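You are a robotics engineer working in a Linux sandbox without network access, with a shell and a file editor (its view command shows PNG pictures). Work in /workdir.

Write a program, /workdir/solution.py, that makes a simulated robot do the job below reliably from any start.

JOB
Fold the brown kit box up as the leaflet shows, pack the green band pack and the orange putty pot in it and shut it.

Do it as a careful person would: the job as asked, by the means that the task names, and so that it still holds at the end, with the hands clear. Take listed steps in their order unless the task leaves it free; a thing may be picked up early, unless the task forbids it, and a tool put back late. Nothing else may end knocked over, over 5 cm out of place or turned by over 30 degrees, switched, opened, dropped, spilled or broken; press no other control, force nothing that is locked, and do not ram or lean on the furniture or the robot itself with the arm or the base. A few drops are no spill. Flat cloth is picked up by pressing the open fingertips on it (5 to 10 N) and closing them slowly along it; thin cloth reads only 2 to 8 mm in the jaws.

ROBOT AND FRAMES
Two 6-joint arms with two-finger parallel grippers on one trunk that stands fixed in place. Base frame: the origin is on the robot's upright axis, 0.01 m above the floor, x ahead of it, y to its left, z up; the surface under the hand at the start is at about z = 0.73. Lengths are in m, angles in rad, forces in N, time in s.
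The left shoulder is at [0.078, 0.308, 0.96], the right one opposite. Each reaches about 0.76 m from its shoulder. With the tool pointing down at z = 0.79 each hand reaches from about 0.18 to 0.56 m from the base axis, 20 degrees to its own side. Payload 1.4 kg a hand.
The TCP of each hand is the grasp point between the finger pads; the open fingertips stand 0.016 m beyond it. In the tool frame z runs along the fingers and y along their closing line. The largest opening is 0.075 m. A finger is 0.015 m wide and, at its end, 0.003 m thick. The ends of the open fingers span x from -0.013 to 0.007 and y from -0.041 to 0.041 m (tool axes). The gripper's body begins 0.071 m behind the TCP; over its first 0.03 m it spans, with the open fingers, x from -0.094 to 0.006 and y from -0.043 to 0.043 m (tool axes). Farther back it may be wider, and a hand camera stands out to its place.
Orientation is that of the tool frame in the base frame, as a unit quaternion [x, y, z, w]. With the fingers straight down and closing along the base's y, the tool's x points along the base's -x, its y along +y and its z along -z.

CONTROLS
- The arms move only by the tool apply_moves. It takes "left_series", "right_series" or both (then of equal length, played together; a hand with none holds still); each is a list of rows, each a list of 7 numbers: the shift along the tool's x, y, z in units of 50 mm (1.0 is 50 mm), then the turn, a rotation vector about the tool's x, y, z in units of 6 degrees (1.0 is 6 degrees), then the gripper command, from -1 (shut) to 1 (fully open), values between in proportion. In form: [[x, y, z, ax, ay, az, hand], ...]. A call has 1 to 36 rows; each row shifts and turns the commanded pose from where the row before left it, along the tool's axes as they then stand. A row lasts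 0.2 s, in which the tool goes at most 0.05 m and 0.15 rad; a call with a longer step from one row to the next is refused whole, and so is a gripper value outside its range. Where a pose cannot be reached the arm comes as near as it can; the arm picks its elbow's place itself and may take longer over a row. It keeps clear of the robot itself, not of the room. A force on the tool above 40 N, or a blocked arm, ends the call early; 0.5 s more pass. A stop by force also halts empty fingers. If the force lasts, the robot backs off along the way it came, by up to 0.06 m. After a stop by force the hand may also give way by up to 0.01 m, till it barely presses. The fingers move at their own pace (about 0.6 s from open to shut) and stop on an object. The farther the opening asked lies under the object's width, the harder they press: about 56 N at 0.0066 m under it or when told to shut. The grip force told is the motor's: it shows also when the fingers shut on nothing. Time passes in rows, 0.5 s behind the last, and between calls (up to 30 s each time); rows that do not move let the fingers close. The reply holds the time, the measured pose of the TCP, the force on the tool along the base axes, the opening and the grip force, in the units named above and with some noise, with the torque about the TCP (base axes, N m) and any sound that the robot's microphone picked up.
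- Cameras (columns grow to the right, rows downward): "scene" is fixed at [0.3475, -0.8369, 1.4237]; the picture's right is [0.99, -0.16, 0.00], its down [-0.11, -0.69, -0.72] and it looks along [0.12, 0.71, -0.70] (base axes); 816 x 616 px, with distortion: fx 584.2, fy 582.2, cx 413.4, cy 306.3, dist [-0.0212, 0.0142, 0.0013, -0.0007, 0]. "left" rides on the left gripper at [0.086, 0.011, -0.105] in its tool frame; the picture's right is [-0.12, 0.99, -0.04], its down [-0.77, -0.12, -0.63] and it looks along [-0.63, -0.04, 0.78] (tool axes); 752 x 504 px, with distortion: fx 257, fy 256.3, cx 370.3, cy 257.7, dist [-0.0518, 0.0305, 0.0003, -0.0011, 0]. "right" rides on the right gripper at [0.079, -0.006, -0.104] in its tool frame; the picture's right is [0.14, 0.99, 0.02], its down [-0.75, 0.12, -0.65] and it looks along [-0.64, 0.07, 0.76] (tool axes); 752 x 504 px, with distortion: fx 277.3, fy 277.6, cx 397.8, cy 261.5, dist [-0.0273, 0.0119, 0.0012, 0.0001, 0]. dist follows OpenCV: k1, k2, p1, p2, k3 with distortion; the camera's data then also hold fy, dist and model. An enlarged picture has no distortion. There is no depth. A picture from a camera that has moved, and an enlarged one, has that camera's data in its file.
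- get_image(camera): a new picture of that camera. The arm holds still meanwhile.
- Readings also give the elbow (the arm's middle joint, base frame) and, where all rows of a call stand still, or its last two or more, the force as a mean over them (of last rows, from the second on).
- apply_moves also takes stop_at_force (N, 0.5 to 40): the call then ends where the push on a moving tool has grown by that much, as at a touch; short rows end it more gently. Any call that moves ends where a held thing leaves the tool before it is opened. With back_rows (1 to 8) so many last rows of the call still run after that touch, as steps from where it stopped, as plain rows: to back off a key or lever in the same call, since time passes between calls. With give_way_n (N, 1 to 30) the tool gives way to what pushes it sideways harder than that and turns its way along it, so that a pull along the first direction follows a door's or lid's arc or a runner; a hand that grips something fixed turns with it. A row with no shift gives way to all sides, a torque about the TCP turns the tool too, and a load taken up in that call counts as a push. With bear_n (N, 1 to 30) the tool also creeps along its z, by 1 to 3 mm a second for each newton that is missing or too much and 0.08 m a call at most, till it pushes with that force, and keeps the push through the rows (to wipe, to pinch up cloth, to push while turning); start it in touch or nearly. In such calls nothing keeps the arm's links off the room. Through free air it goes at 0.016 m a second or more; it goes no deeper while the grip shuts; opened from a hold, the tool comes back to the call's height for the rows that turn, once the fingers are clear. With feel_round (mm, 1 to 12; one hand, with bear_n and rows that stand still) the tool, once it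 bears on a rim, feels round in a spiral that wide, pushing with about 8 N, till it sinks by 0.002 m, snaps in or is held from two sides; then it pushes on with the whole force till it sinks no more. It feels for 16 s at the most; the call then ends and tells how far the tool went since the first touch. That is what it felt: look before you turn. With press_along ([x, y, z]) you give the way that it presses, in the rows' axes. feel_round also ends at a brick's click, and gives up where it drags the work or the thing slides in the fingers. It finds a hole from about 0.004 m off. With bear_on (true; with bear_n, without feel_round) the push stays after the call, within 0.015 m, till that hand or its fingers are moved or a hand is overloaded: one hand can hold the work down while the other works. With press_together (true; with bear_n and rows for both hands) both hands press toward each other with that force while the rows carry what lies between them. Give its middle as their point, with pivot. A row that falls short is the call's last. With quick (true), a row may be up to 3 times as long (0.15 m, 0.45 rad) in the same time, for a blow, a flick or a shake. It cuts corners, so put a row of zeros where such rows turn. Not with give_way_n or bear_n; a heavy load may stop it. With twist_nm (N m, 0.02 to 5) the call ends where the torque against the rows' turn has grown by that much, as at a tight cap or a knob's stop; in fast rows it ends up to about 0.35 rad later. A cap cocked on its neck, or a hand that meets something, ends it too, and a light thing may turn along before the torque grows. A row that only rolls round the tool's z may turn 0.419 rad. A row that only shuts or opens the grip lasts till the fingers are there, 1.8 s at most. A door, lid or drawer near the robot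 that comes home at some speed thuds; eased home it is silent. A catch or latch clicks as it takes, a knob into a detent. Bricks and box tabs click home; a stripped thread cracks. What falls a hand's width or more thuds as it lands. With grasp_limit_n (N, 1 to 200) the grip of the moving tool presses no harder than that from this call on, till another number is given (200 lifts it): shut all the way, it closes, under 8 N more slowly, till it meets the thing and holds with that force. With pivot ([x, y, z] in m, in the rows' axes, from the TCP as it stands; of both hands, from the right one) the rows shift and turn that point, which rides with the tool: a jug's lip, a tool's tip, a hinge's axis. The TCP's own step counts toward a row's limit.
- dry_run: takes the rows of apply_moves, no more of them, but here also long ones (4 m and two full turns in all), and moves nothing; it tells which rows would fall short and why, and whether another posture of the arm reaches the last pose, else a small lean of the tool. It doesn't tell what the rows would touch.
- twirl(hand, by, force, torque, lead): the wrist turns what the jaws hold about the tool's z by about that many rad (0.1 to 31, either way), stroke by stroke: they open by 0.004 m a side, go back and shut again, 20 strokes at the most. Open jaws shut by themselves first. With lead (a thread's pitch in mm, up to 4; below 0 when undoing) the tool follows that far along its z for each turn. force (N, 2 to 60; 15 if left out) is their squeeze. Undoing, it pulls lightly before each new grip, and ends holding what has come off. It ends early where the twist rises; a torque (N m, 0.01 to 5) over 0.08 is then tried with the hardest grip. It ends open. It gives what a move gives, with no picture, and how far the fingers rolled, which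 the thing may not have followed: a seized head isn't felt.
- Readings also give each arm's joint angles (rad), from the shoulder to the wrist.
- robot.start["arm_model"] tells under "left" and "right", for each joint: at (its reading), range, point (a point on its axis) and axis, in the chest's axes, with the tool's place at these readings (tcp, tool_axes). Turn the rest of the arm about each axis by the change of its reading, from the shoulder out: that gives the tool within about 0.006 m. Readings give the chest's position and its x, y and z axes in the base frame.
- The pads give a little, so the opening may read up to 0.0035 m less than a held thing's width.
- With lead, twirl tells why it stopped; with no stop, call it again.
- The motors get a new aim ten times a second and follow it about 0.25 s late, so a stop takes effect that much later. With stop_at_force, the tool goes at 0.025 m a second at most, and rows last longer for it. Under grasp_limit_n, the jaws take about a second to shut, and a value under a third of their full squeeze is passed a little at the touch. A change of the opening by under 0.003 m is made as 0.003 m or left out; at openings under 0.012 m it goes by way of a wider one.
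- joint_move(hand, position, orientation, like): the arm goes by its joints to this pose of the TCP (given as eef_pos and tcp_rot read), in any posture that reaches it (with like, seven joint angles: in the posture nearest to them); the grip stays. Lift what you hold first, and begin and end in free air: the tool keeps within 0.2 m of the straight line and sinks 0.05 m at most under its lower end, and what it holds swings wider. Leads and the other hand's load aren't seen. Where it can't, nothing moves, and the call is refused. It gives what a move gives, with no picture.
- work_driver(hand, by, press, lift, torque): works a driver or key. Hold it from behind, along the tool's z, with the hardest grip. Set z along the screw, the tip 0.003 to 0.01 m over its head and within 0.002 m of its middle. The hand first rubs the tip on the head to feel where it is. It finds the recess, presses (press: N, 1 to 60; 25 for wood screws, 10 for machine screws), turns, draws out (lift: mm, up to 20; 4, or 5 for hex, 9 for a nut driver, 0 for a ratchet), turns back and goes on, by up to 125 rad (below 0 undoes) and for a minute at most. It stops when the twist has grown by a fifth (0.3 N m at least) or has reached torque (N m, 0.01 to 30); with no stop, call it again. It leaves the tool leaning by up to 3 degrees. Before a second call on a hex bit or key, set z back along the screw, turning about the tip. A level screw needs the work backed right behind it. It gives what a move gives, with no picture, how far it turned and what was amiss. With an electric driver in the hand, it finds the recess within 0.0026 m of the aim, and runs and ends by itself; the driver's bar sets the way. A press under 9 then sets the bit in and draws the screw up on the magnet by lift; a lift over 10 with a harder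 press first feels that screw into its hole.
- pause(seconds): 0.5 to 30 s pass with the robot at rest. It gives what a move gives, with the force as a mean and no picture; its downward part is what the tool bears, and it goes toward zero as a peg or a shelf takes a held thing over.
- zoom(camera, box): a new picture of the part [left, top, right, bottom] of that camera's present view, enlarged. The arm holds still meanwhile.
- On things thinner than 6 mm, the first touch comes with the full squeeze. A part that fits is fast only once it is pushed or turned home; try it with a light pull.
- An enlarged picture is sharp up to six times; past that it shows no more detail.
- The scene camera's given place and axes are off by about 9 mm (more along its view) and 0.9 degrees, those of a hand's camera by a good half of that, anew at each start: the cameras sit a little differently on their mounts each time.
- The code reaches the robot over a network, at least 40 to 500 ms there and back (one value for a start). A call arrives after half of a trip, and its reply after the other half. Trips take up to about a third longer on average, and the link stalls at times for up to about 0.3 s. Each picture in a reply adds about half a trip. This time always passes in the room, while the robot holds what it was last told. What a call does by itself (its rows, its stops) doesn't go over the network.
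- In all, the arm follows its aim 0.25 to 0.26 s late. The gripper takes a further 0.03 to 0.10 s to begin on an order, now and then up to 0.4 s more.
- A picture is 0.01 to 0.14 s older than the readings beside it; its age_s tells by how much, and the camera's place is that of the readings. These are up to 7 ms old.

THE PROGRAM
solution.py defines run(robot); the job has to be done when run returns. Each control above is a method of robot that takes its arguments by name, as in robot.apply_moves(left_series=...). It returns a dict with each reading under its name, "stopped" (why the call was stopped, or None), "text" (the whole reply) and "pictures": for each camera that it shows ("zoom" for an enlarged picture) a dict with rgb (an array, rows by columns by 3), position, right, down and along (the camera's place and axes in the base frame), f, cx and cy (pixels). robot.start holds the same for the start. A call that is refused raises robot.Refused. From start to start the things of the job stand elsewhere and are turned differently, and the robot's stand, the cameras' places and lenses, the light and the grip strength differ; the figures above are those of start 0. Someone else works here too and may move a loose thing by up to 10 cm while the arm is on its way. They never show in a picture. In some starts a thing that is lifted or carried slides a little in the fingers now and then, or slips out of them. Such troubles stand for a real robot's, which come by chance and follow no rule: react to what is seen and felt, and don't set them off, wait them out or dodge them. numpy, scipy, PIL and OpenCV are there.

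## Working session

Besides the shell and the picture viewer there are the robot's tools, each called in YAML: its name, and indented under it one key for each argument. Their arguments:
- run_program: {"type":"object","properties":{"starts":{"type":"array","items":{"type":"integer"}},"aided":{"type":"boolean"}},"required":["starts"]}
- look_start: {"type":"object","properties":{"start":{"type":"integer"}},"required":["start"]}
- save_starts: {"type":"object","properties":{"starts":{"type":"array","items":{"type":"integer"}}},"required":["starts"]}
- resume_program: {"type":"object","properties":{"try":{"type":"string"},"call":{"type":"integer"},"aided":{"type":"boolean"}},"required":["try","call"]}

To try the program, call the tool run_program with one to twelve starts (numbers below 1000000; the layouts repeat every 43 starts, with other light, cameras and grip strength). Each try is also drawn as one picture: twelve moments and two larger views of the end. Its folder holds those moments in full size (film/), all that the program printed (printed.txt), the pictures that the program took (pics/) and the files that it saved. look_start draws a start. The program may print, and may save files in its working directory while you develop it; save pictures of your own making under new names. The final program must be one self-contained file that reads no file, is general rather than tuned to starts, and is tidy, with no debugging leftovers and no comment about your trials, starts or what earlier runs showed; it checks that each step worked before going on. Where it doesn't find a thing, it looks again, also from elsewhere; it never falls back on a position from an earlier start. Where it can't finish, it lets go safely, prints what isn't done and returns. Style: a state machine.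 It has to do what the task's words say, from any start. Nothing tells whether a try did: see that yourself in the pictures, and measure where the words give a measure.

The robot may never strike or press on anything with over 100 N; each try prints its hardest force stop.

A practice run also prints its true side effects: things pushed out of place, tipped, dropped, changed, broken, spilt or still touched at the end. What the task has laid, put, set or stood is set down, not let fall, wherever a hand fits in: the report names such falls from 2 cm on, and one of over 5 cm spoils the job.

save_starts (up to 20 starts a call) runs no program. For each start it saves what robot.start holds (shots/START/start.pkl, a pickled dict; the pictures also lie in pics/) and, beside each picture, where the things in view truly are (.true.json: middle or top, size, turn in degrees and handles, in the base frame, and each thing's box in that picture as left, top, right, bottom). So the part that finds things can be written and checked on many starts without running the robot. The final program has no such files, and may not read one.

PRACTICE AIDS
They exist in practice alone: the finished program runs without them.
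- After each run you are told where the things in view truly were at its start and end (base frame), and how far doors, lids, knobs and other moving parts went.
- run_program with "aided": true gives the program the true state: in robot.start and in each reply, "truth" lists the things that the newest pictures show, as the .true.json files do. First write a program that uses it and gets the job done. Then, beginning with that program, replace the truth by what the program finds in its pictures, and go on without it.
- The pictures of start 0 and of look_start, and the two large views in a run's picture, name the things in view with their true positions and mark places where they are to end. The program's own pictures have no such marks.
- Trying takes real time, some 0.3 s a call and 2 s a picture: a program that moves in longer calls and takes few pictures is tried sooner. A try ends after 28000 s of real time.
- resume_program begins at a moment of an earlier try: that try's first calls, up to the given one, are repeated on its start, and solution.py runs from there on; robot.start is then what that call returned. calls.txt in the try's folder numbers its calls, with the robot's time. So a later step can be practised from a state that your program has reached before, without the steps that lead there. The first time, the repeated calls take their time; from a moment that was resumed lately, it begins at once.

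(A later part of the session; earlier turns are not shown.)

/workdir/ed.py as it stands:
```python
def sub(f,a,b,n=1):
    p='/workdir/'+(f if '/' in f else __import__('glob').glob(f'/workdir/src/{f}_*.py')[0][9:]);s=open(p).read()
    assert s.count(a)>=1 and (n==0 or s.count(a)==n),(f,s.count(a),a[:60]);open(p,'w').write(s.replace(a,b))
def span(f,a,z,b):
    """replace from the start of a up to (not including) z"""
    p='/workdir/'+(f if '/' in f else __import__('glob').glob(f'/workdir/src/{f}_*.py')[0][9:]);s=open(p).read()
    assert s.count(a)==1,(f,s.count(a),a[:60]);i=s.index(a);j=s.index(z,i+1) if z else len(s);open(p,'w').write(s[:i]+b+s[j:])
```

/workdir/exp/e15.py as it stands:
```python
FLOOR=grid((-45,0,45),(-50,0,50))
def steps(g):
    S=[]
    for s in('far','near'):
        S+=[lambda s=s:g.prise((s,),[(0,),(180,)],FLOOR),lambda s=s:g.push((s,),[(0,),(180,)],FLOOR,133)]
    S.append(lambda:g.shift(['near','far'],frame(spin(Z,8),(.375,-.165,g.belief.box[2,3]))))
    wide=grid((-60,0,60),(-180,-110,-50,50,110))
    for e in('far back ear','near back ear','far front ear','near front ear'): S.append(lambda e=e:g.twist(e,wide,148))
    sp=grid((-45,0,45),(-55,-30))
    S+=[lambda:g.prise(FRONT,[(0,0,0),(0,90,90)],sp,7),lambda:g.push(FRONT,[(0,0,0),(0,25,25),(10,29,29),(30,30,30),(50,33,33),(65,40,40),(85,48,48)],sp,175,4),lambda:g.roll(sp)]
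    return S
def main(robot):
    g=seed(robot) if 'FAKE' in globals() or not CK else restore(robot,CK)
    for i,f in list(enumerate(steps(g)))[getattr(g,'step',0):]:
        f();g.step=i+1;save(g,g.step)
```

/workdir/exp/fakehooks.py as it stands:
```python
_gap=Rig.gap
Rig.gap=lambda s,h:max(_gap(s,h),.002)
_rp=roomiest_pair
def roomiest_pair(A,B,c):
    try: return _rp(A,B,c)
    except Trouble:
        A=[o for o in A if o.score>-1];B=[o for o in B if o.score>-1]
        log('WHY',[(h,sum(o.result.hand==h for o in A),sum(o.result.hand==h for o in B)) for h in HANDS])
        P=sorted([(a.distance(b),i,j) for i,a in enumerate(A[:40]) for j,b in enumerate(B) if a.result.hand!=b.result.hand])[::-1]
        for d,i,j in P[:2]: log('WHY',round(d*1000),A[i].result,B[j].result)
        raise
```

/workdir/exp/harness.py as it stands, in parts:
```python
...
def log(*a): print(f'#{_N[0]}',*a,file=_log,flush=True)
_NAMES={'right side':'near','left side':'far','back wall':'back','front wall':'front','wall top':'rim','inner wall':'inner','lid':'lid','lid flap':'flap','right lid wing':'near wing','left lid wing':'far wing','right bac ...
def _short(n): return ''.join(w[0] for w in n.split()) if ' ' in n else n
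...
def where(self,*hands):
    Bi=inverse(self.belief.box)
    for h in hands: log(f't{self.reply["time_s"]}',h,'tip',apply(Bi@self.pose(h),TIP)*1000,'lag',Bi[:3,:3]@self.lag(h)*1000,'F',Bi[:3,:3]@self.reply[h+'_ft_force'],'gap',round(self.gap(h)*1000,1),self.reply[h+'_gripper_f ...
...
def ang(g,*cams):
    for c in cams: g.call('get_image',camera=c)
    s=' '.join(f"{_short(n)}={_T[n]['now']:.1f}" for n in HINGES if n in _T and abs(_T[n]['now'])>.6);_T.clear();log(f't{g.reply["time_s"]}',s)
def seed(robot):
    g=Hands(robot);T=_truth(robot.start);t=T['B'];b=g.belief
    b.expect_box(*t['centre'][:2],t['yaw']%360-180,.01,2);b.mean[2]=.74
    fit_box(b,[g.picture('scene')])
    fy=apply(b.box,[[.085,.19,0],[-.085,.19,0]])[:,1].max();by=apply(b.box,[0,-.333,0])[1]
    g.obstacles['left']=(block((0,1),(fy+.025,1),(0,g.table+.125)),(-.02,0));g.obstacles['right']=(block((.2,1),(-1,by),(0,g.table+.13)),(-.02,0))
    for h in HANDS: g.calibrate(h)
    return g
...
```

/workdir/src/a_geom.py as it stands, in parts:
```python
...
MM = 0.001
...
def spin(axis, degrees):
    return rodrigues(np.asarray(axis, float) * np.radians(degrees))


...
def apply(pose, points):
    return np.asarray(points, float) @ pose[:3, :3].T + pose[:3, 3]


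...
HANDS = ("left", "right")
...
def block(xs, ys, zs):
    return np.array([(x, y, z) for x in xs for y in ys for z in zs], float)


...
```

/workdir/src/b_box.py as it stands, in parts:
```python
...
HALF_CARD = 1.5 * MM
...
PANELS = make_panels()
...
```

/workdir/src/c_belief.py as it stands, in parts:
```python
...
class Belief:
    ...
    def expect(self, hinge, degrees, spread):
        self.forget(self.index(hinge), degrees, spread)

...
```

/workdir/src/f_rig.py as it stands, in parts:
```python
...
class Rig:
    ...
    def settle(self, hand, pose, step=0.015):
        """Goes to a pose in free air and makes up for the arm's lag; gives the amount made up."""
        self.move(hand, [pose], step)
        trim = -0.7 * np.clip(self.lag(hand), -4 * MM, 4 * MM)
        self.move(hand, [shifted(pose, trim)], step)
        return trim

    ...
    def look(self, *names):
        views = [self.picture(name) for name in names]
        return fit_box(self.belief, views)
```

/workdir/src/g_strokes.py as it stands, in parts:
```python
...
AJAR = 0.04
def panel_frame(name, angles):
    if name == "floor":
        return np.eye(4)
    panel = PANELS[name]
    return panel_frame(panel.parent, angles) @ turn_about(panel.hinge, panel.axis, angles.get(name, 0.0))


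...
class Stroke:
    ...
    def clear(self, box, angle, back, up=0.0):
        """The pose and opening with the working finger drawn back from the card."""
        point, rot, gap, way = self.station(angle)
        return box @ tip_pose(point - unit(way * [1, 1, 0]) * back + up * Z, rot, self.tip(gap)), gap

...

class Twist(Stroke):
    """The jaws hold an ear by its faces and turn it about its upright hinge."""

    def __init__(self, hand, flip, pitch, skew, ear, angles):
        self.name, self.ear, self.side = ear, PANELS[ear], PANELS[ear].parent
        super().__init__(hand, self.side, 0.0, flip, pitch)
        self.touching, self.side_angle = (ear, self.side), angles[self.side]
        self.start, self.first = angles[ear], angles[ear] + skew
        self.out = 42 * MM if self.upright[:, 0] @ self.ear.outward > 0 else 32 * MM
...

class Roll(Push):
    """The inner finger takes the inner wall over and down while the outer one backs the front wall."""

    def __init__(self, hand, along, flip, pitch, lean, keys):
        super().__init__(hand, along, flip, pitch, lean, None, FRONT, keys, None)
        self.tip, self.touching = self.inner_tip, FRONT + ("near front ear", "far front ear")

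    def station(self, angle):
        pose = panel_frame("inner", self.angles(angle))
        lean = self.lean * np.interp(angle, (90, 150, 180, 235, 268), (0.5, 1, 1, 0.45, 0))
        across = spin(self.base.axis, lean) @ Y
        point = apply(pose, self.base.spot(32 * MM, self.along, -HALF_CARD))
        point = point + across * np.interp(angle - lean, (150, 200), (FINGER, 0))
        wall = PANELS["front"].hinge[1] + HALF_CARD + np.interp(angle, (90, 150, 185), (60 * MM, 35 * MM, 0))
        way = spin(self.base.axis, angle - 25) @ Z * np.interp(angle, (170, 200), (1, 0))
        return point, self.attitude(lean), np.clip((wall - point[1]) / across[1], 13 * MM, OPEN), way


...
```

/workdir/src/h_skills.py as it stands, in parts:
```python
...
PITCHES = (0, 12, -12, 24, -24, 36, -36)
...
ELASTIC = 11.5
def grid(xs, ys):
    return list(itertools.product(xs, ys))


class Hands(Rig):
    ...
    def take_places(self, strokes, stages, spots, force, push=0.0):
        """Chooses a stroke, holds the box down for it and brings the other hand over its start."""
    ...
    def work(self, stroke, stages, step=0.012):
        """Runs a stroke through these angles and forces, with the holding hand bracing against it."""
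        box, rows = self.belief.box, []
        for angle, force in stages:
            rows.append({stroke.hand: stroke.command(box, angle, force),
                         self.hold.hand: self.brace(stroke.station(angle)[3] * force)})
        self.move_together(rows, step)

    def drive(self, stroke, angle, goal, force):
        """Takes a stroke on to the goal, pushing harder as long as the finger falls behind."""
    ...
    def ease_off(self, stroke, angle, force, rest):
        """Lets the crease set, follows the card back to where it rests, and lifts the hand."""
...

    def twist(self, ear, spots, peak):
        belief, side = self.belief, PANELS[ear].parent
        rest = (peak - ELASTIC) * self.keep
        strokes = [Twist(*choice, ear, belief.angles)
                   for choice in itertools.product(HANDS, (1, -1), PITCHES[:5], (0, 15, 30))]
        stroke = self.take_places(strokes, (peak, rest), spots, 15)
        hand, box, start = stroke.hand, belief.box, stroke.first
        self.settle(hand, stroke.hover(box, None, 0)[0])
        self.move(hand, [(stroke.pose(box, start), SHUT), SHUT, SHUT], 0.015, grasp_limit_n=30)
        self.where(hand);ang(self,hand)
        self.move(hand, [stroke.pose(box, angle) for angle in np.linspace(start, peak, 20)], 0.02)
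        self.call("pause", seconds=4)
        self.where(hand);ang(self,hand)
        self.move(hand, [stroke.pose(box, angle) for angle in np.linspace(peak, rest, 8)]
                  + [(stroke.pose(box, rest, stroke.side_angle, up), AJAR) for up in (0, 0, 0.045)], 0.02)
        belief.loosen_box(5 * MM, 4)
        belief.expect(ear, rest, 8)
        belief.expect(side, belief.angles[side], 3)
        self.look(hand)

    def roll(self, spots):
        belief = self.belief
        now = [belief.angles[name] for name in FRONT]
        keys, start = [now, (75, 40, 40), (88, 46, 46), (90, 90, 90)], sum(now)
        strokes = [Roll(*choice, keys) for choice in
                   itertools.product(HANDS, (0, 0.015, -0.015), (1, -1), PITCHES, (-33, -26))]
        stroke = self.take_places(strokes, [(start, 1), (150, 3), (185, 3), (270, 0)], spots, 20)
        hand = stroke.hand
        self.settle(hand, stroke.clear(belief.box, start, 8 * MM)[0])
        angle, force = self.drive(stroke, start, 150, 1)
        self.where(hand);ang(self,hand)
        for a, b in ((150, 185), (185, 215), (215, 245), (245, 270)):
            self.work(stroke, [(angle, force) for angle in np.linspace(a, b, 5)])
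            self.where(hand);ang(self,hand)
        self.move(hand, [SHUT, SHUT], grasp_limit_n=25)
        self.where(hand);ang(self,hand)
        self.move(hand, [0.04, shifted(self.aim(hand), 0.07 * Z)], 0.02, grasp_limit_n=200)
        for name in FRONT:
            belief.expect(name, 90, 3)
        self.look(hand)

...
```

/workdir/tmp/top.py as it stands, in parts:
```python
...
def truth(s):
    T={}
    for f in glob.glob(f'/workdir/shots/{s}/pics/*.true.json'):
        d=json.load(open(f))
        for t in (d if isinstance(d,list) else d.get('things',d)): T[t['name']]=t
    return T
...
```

View /workdir/tmp/m.png

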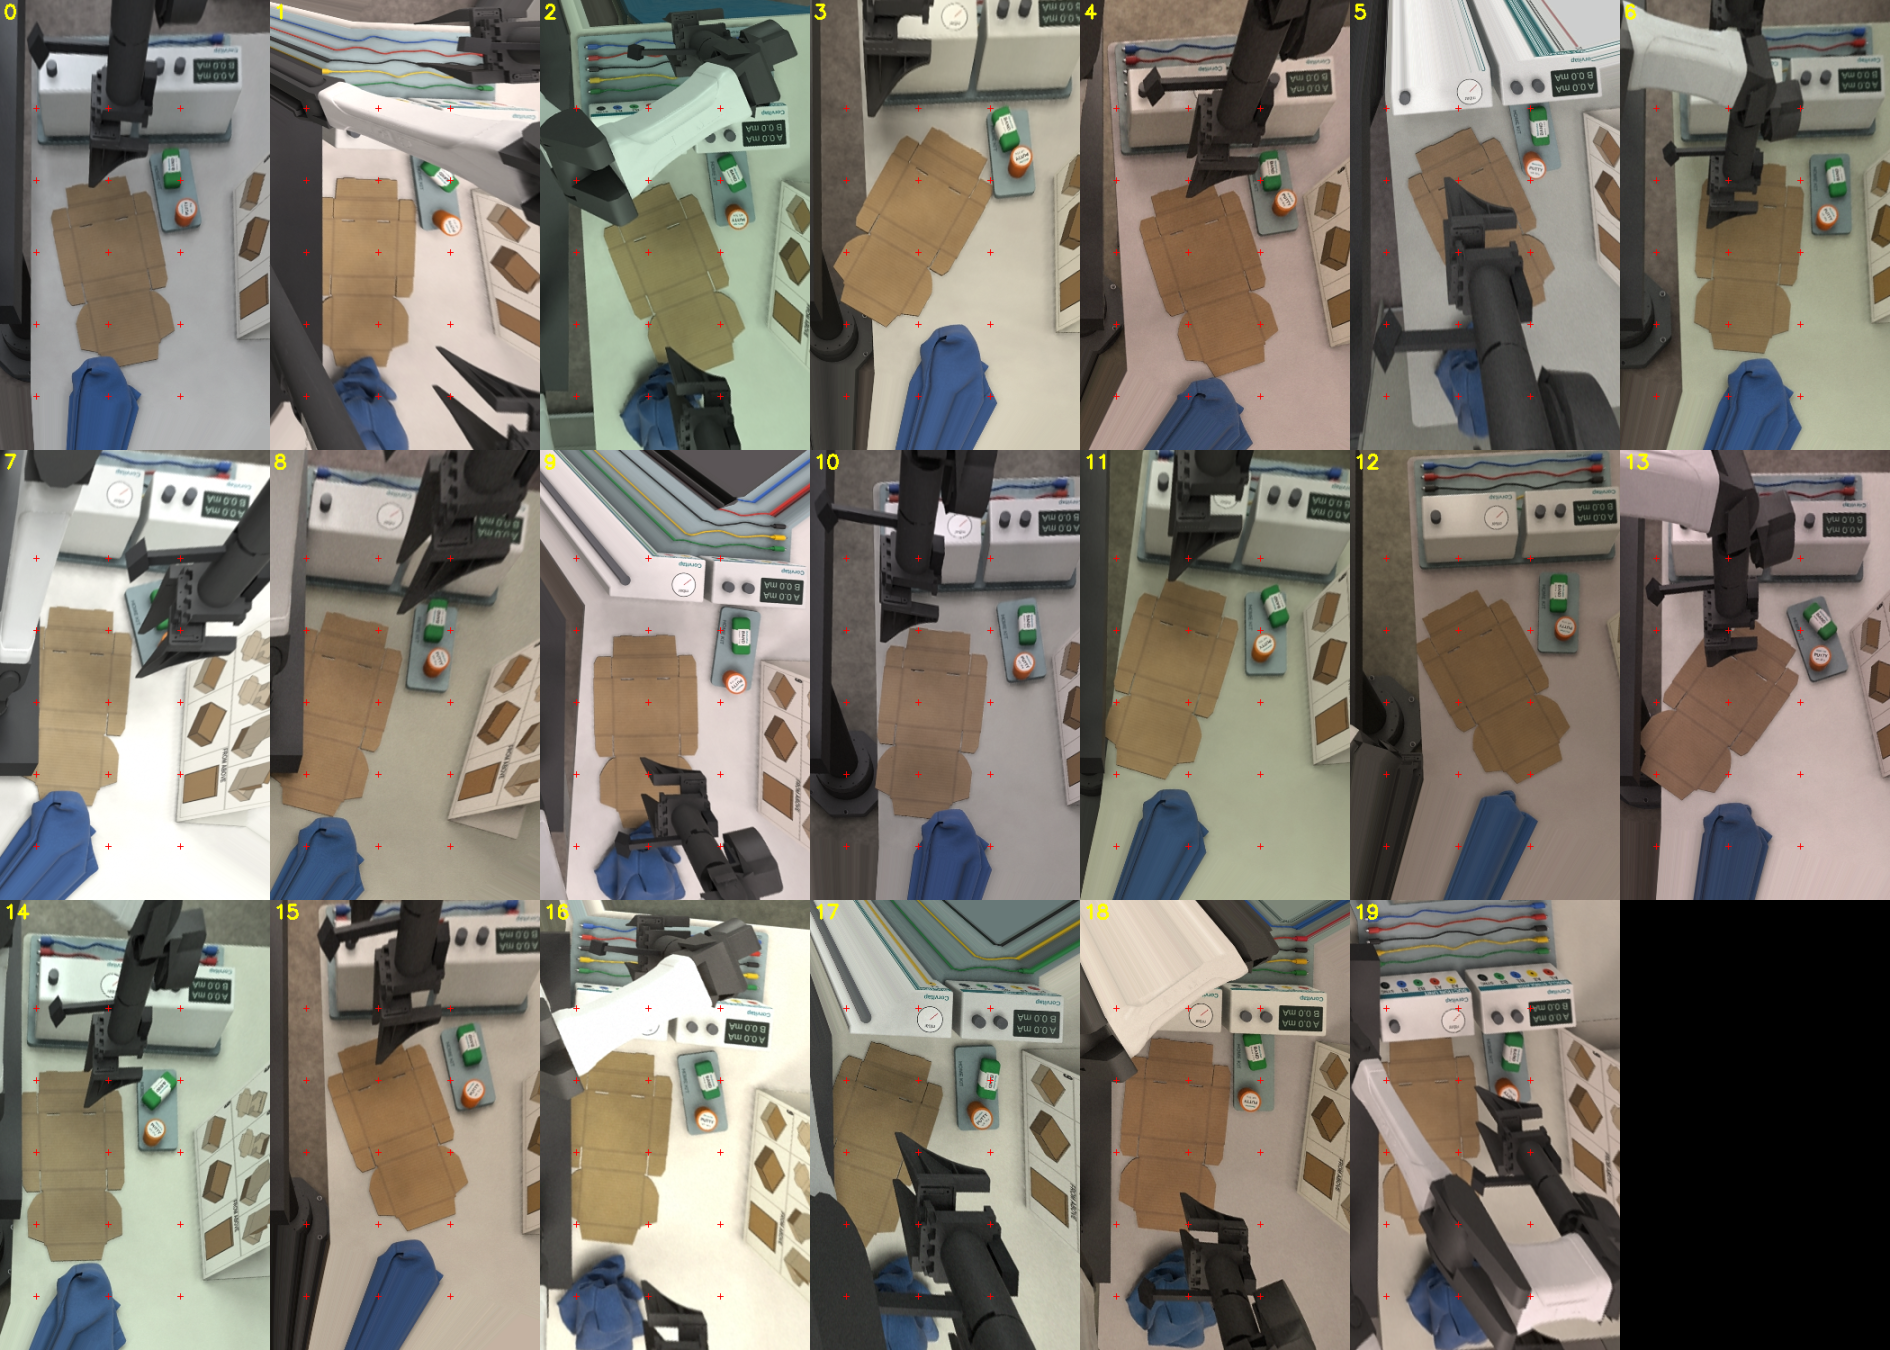

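```bash
cd /workdir && python3 - <<'E'
from ed import *
sub('exp/harness.py',"    g.obstacles['left']=(block((0,1),(fy+.025,1)","    g.yi=fy=YI[int(np.argmin([np.hypot(*(np.array(c)-t['centre'][:2])) for c in CEN]))]\n    g.obstacles['left']=(block((0,1),(fy+.005,1)")
import sys;sys.path.insert(0,'tmp');from top import truth
C=[truth(s)['brown kit box']['centre'][:2] for s in range(20)]
sub('exp/harness.py',"def seed(robot):",f"YI=[.103,.11,.12,.222,.085,.21,.125,.195,.14,.12,.125,.153,.175,.14,.085,.195,.13,.16,.18,.17]\nCEN={C}\ndef seed(robot):")
sub('exp/e15.py',"spin(Z,8),(.375,-.165,","spin(Z,12),(.385,g.yi-.25,")
sub('exp/e15.py',"grid((-60,0,60),(-180,-110,-50,50,110))","grid((-70,0,70),(-180,-110,0,110,160))")
E
./mk exp/e15.py && python3 fake.py 0 && grep roomiest tmp/fake0/log.txt | cut -c1-200 | tail -7
```

```text
0 cpu33 t272 n103 short0 -4 -8 -4 -0 -0 -0 -18 -27 -28 -34 0 -3 -4
   run:1490 > main:1522 > <lambda>:1515 > twist:1350 > take_places:1238 > roomiest_pair:5 > roomiest_pair:822 sol.Trouble: the hands have no room for the next step
   #103 WHY [('left', 0, 119), ('right', 4, 438)]
   #103 WHY -13 Twist right far along 0.0 flip 1 pitch 0 skew 15 lean  gap  Hold left [-70. 110.   0.] lean [-6.5 10. ] x [0. 1.]
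   #103 WHY -13 Twist right far along 0.0 flip 1 pitch 0 skew 0 lean  gap  Hold left [-70. 110.   0.] lean [-6.5 10. ] x [0. 1.]
#51 roomiest -33.9 Push right near along 0.0 flip -1 pitch -24 lean -7 gap 0.04 Hold left [ 0. 50.  0.] lean [ 5.2 24.6] x [-0.7  0.7]
#69 roomiest 0.0
#75 roomiest -3.4 Twist right far along 0.0 flip -1 pitch 0 skew 0 lean  gap  Hold left [  0. 110.   0.] lean [ 2.5 11.7] x [-0.7 -0.7]
#89 roomiest -3.5 Twist right near along 0.0 flip -1 pitch 0 skew 0 lean  gap  Hold left [  0. 110.   0.] lean [-6.5 10. ] x [-1. -0.]
    stroke, hold = roomiest_pair(self.stroke_options(strokes, stages), self.hold_options(spots, force), off_line)
  File "/workdir/exp/fakehooks.py", line 5, in roomiest_pair
  File "/workdir/solution.py", line 822, in roomiest_pair
```

```bash
cd /workdir && mkdir -p old && cp src/g_strokes.py old/g_twist.py && cp src/h_skills.py old/h_twist.py && python3 - <<'E'
from ed import *
span('g','class Twist(Stroke):','class Roll(Push):','''class Tuck(Stroke):
    """The straight edge of the outer finger takes an ear round; it starts low, to spare the side."""

    radius = 40 * MM

    def __init__(self, hand, pitch, lean, turn, ear, side_angle):
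        self.name, self.ear, self.side = ear, PANELS[ear], PANELS[ear].parent
        flip = PANELS[self.side].axis @ self.ear.outward
        super().__init__(hand, self.side, 0.0, flip, pitch)
        self.touching, self.tip, self.side_angle = (ear, self.side), self.outer_tip, side_angle
        self.rot = spin(self.base.axis, lean) @ spin(Z, -flip * turn) @ self.upright
        self.cost += abs(turn) * 0.2 * MM + (lean + 9) * MM
        self.text += f" turn {turn} lean {lean}"

    def angles(self, angle):
        rest = self.side_angle
        return {self.side: np.interp(angle, (0, 15, 60, 100, 150), (rest, 84, 80, rest, rest - 8)), self.name: angle}

    def station(self, angle):
        pose = panel_frame(self.name, self.angles(angle))
        way, outward = pose[:3, 2], pose[:3, :3] @ self.ear.outward
        height = np.interp(angle, (30, 100), (14 * MM, 30 * MM))
        edge = np.array([(7, 0, 16), (7, 0, -8), (7, 3 * self.flip, 16), (7, 7.5 * self.flip, -8)]) * MM
        edge = (edge - self.tip(0)) @ self.rot.T
        spot = apply(pose, self.ear.spot(self.radius, 0, -HALF_CARD))
        point = np.linalg.solve([way, outward, Z], [way @ spot - (edge @ way).max(),
                                                    outward @ (spot - edge[0]), height])
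        return point, self.rot, 0.05, way


''')
span('h','    def twist(','    def roll(','''    def tuck(self, ear, spots, peak):
        belief, side = self.belief, PANELS[ear].parent
        start = belief.angles[ear]
        strokes = [Tuck(*choice, ear, belief.angles[side])
                   for choice in itertools.product(HANDS, PITCHES[:5], (-9, -3), (0, -20, 20))]
        stroke = self.take_places(strokes, [(start, 1), (max(start, 45), 2), (95, 1.5), (peak, 1.5)], spots, 15)
        self.settle(stroke.hand, stroke.clear(belief.box, start, 8 * MM)[0])
        self.work(stroke, [(angle, 1.5) for angle in np.linspace(start, 50, 8)], 0.012)
        self.where(stroke.hand);ang(self,stroke.hand)
        angle, force = self.drive(stroke, 50, peak, 1.2)
        rest = (angle - ELASTIC) * self.keep
        self.ease_off(stroke, angle, force, rest)
        belief.expect(ear, rest, 8)
        belief.expect(side, belief.angles[side], 4)
        self.look(stroke.hand)

''')
sub('exp/e15.py',"g.twist(e,wide,148)","g.tuck(e,wide,146)")
sub('exp/e15.py',"FLOOR,133)","FLOOR,136)")
E
./mk exp/e15.py && python3 fake.py 0 && grep roomiest tmp/fake0/log.txt | cut -c1-200 | tail -7
```

```text
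0 cpu44 t276 n114 short0 -4 -8 -4 -0 -0 -0 -18 -27 -28 -36 0 -5 -3
   run:1484 > main:1516 > <lambda>:1509 > tuck:1348 > take_places:1236 > roomiest_pair:5 > roomiest_pair:822 sol.Trouble: the hands have no room for the next step
   #114 WHY [('left', 0, 118), ('right', 16, 431)]
   #114 WHY 3 Tuck right far along 0.0 flip -1.0 pitch 12 turn 0 lean -9 lean  gap  Hold left [-70. 110.   0.] lean [ 5.2 24.6] x [-0.   0.9]
   #114 WHY 1 Tuck right far along 0.0 flip -1.0 pitch 24 turn 0 lean -9 lean  gap  Hold left [-70. 110.   0.] lean [ 5.2 24.6] x [-0.   0.9]
#51 roomiest -35.8 Push right near along 0.0 flip -1 pitch -24 lean -7 gap 0.04 Hold left [45. 50.  0.] lean [-20.1  30.9] x [-0.6  0.5]
#69 roomiest 0.0
#75 roomiest -5.1 Tuck right far along 0.0 flip 1.0 pitch 0 turn 0 lean -9 lean  gap  Hold left [  0. 160.   0.] lean [-6.5 10. ] x [-1. -0.]
#94 roomiest -3.0 Tuck right near along 0.0 flip -1.0 pitch 0 turn 0 lean -9 lean  gap  Hold left [  0. 110.   0.] lean [-6.5 10. ] x [-1. -0.]
    stroke, hold = roomiest_pair(self.stroke_options(strokes, stages), self.hold_options(spots, force), off_line)
  File "/workdir/exp/fakehooks.py", line 5, in roomiest_pair
  File "/workdir/solution.py", line 822, in roomiest_pair
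```

```bash
cd /workdir && python3 - <<'E'
from ed import *
sub('g',"return point, self.rot, 0.05, way","return point, self.rot, AJAR, way")
sub('exp/e15.py',"grid((-70,0,70),","grid((-79,0,79),")
E
./mk exp/e15.py && python3 fake.py 0 && grep roomiest tmp/fake0/log.txt | cut -c1-200 | tail -7
```

```text
0 cpu44 t277 n114 short0 -4 -8 -4 -0 -0 -0 -18 -27 -28 -36 0 -5 -3
   run:1484 > main:1516 > <lambda>:1509 > tuck:1348 > take_places:1236 > roomiest_pair:5 > roomiest_pair:822 sol.Trouble: the hands have no room for the next step
   #114 WHY [('left', 0, 100), ('right', 16, 403)]
   #114 WHY 10 Tuck right far along 0.0 flip -1.0 pitch 24 turn 0 lean -9 lean  gap  Hold left [-79. 110.   0.] lean [ 5.2 24.6] x [-0.   0.9]
   #114 WHY 1 Tuck right far along 0.0 flip -1.0 pitch 24 turn -20 lean -9 lean  gap  Hold left [-79. 110.   0.] lean [ 5.2 24.6] x [-0.   0.9]
#51 roomiest -35.8 Push right near along 0.0 flip -1 pitch -24 lean -7 gap 0.04 Hold left [45. 50.  0.] lean [-20.1  30.9] x [-0.6  0.5]
#69 roomiest 0.0
#75 roomiest -5.1 Tuck right far along 0.0 flip 1.0 pitch 0 turn 0 lean -9 lean  gap  Hold left [  0. 160.   0.] lean [-6.5 10. ] x [-1. -0.]
#94 roomiest -3.0 Tuck right near along 0.0 flip -1.0 pitch 0 turn 0 lean -9 lean  gap  Hold left [  0. 110.   0.] lean [-6.5 10. ] x [-1. -0.]
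    stroke, hold = roomiest_pair(self.stroke_options(strokes, stages), self.hold_options(spots, force), off_line)
  File "/workdir/exp/fakehooks.py", line 5, in roomiest_pair
  File "/workdir/solution.py", line 822, in roomiest_pair
```

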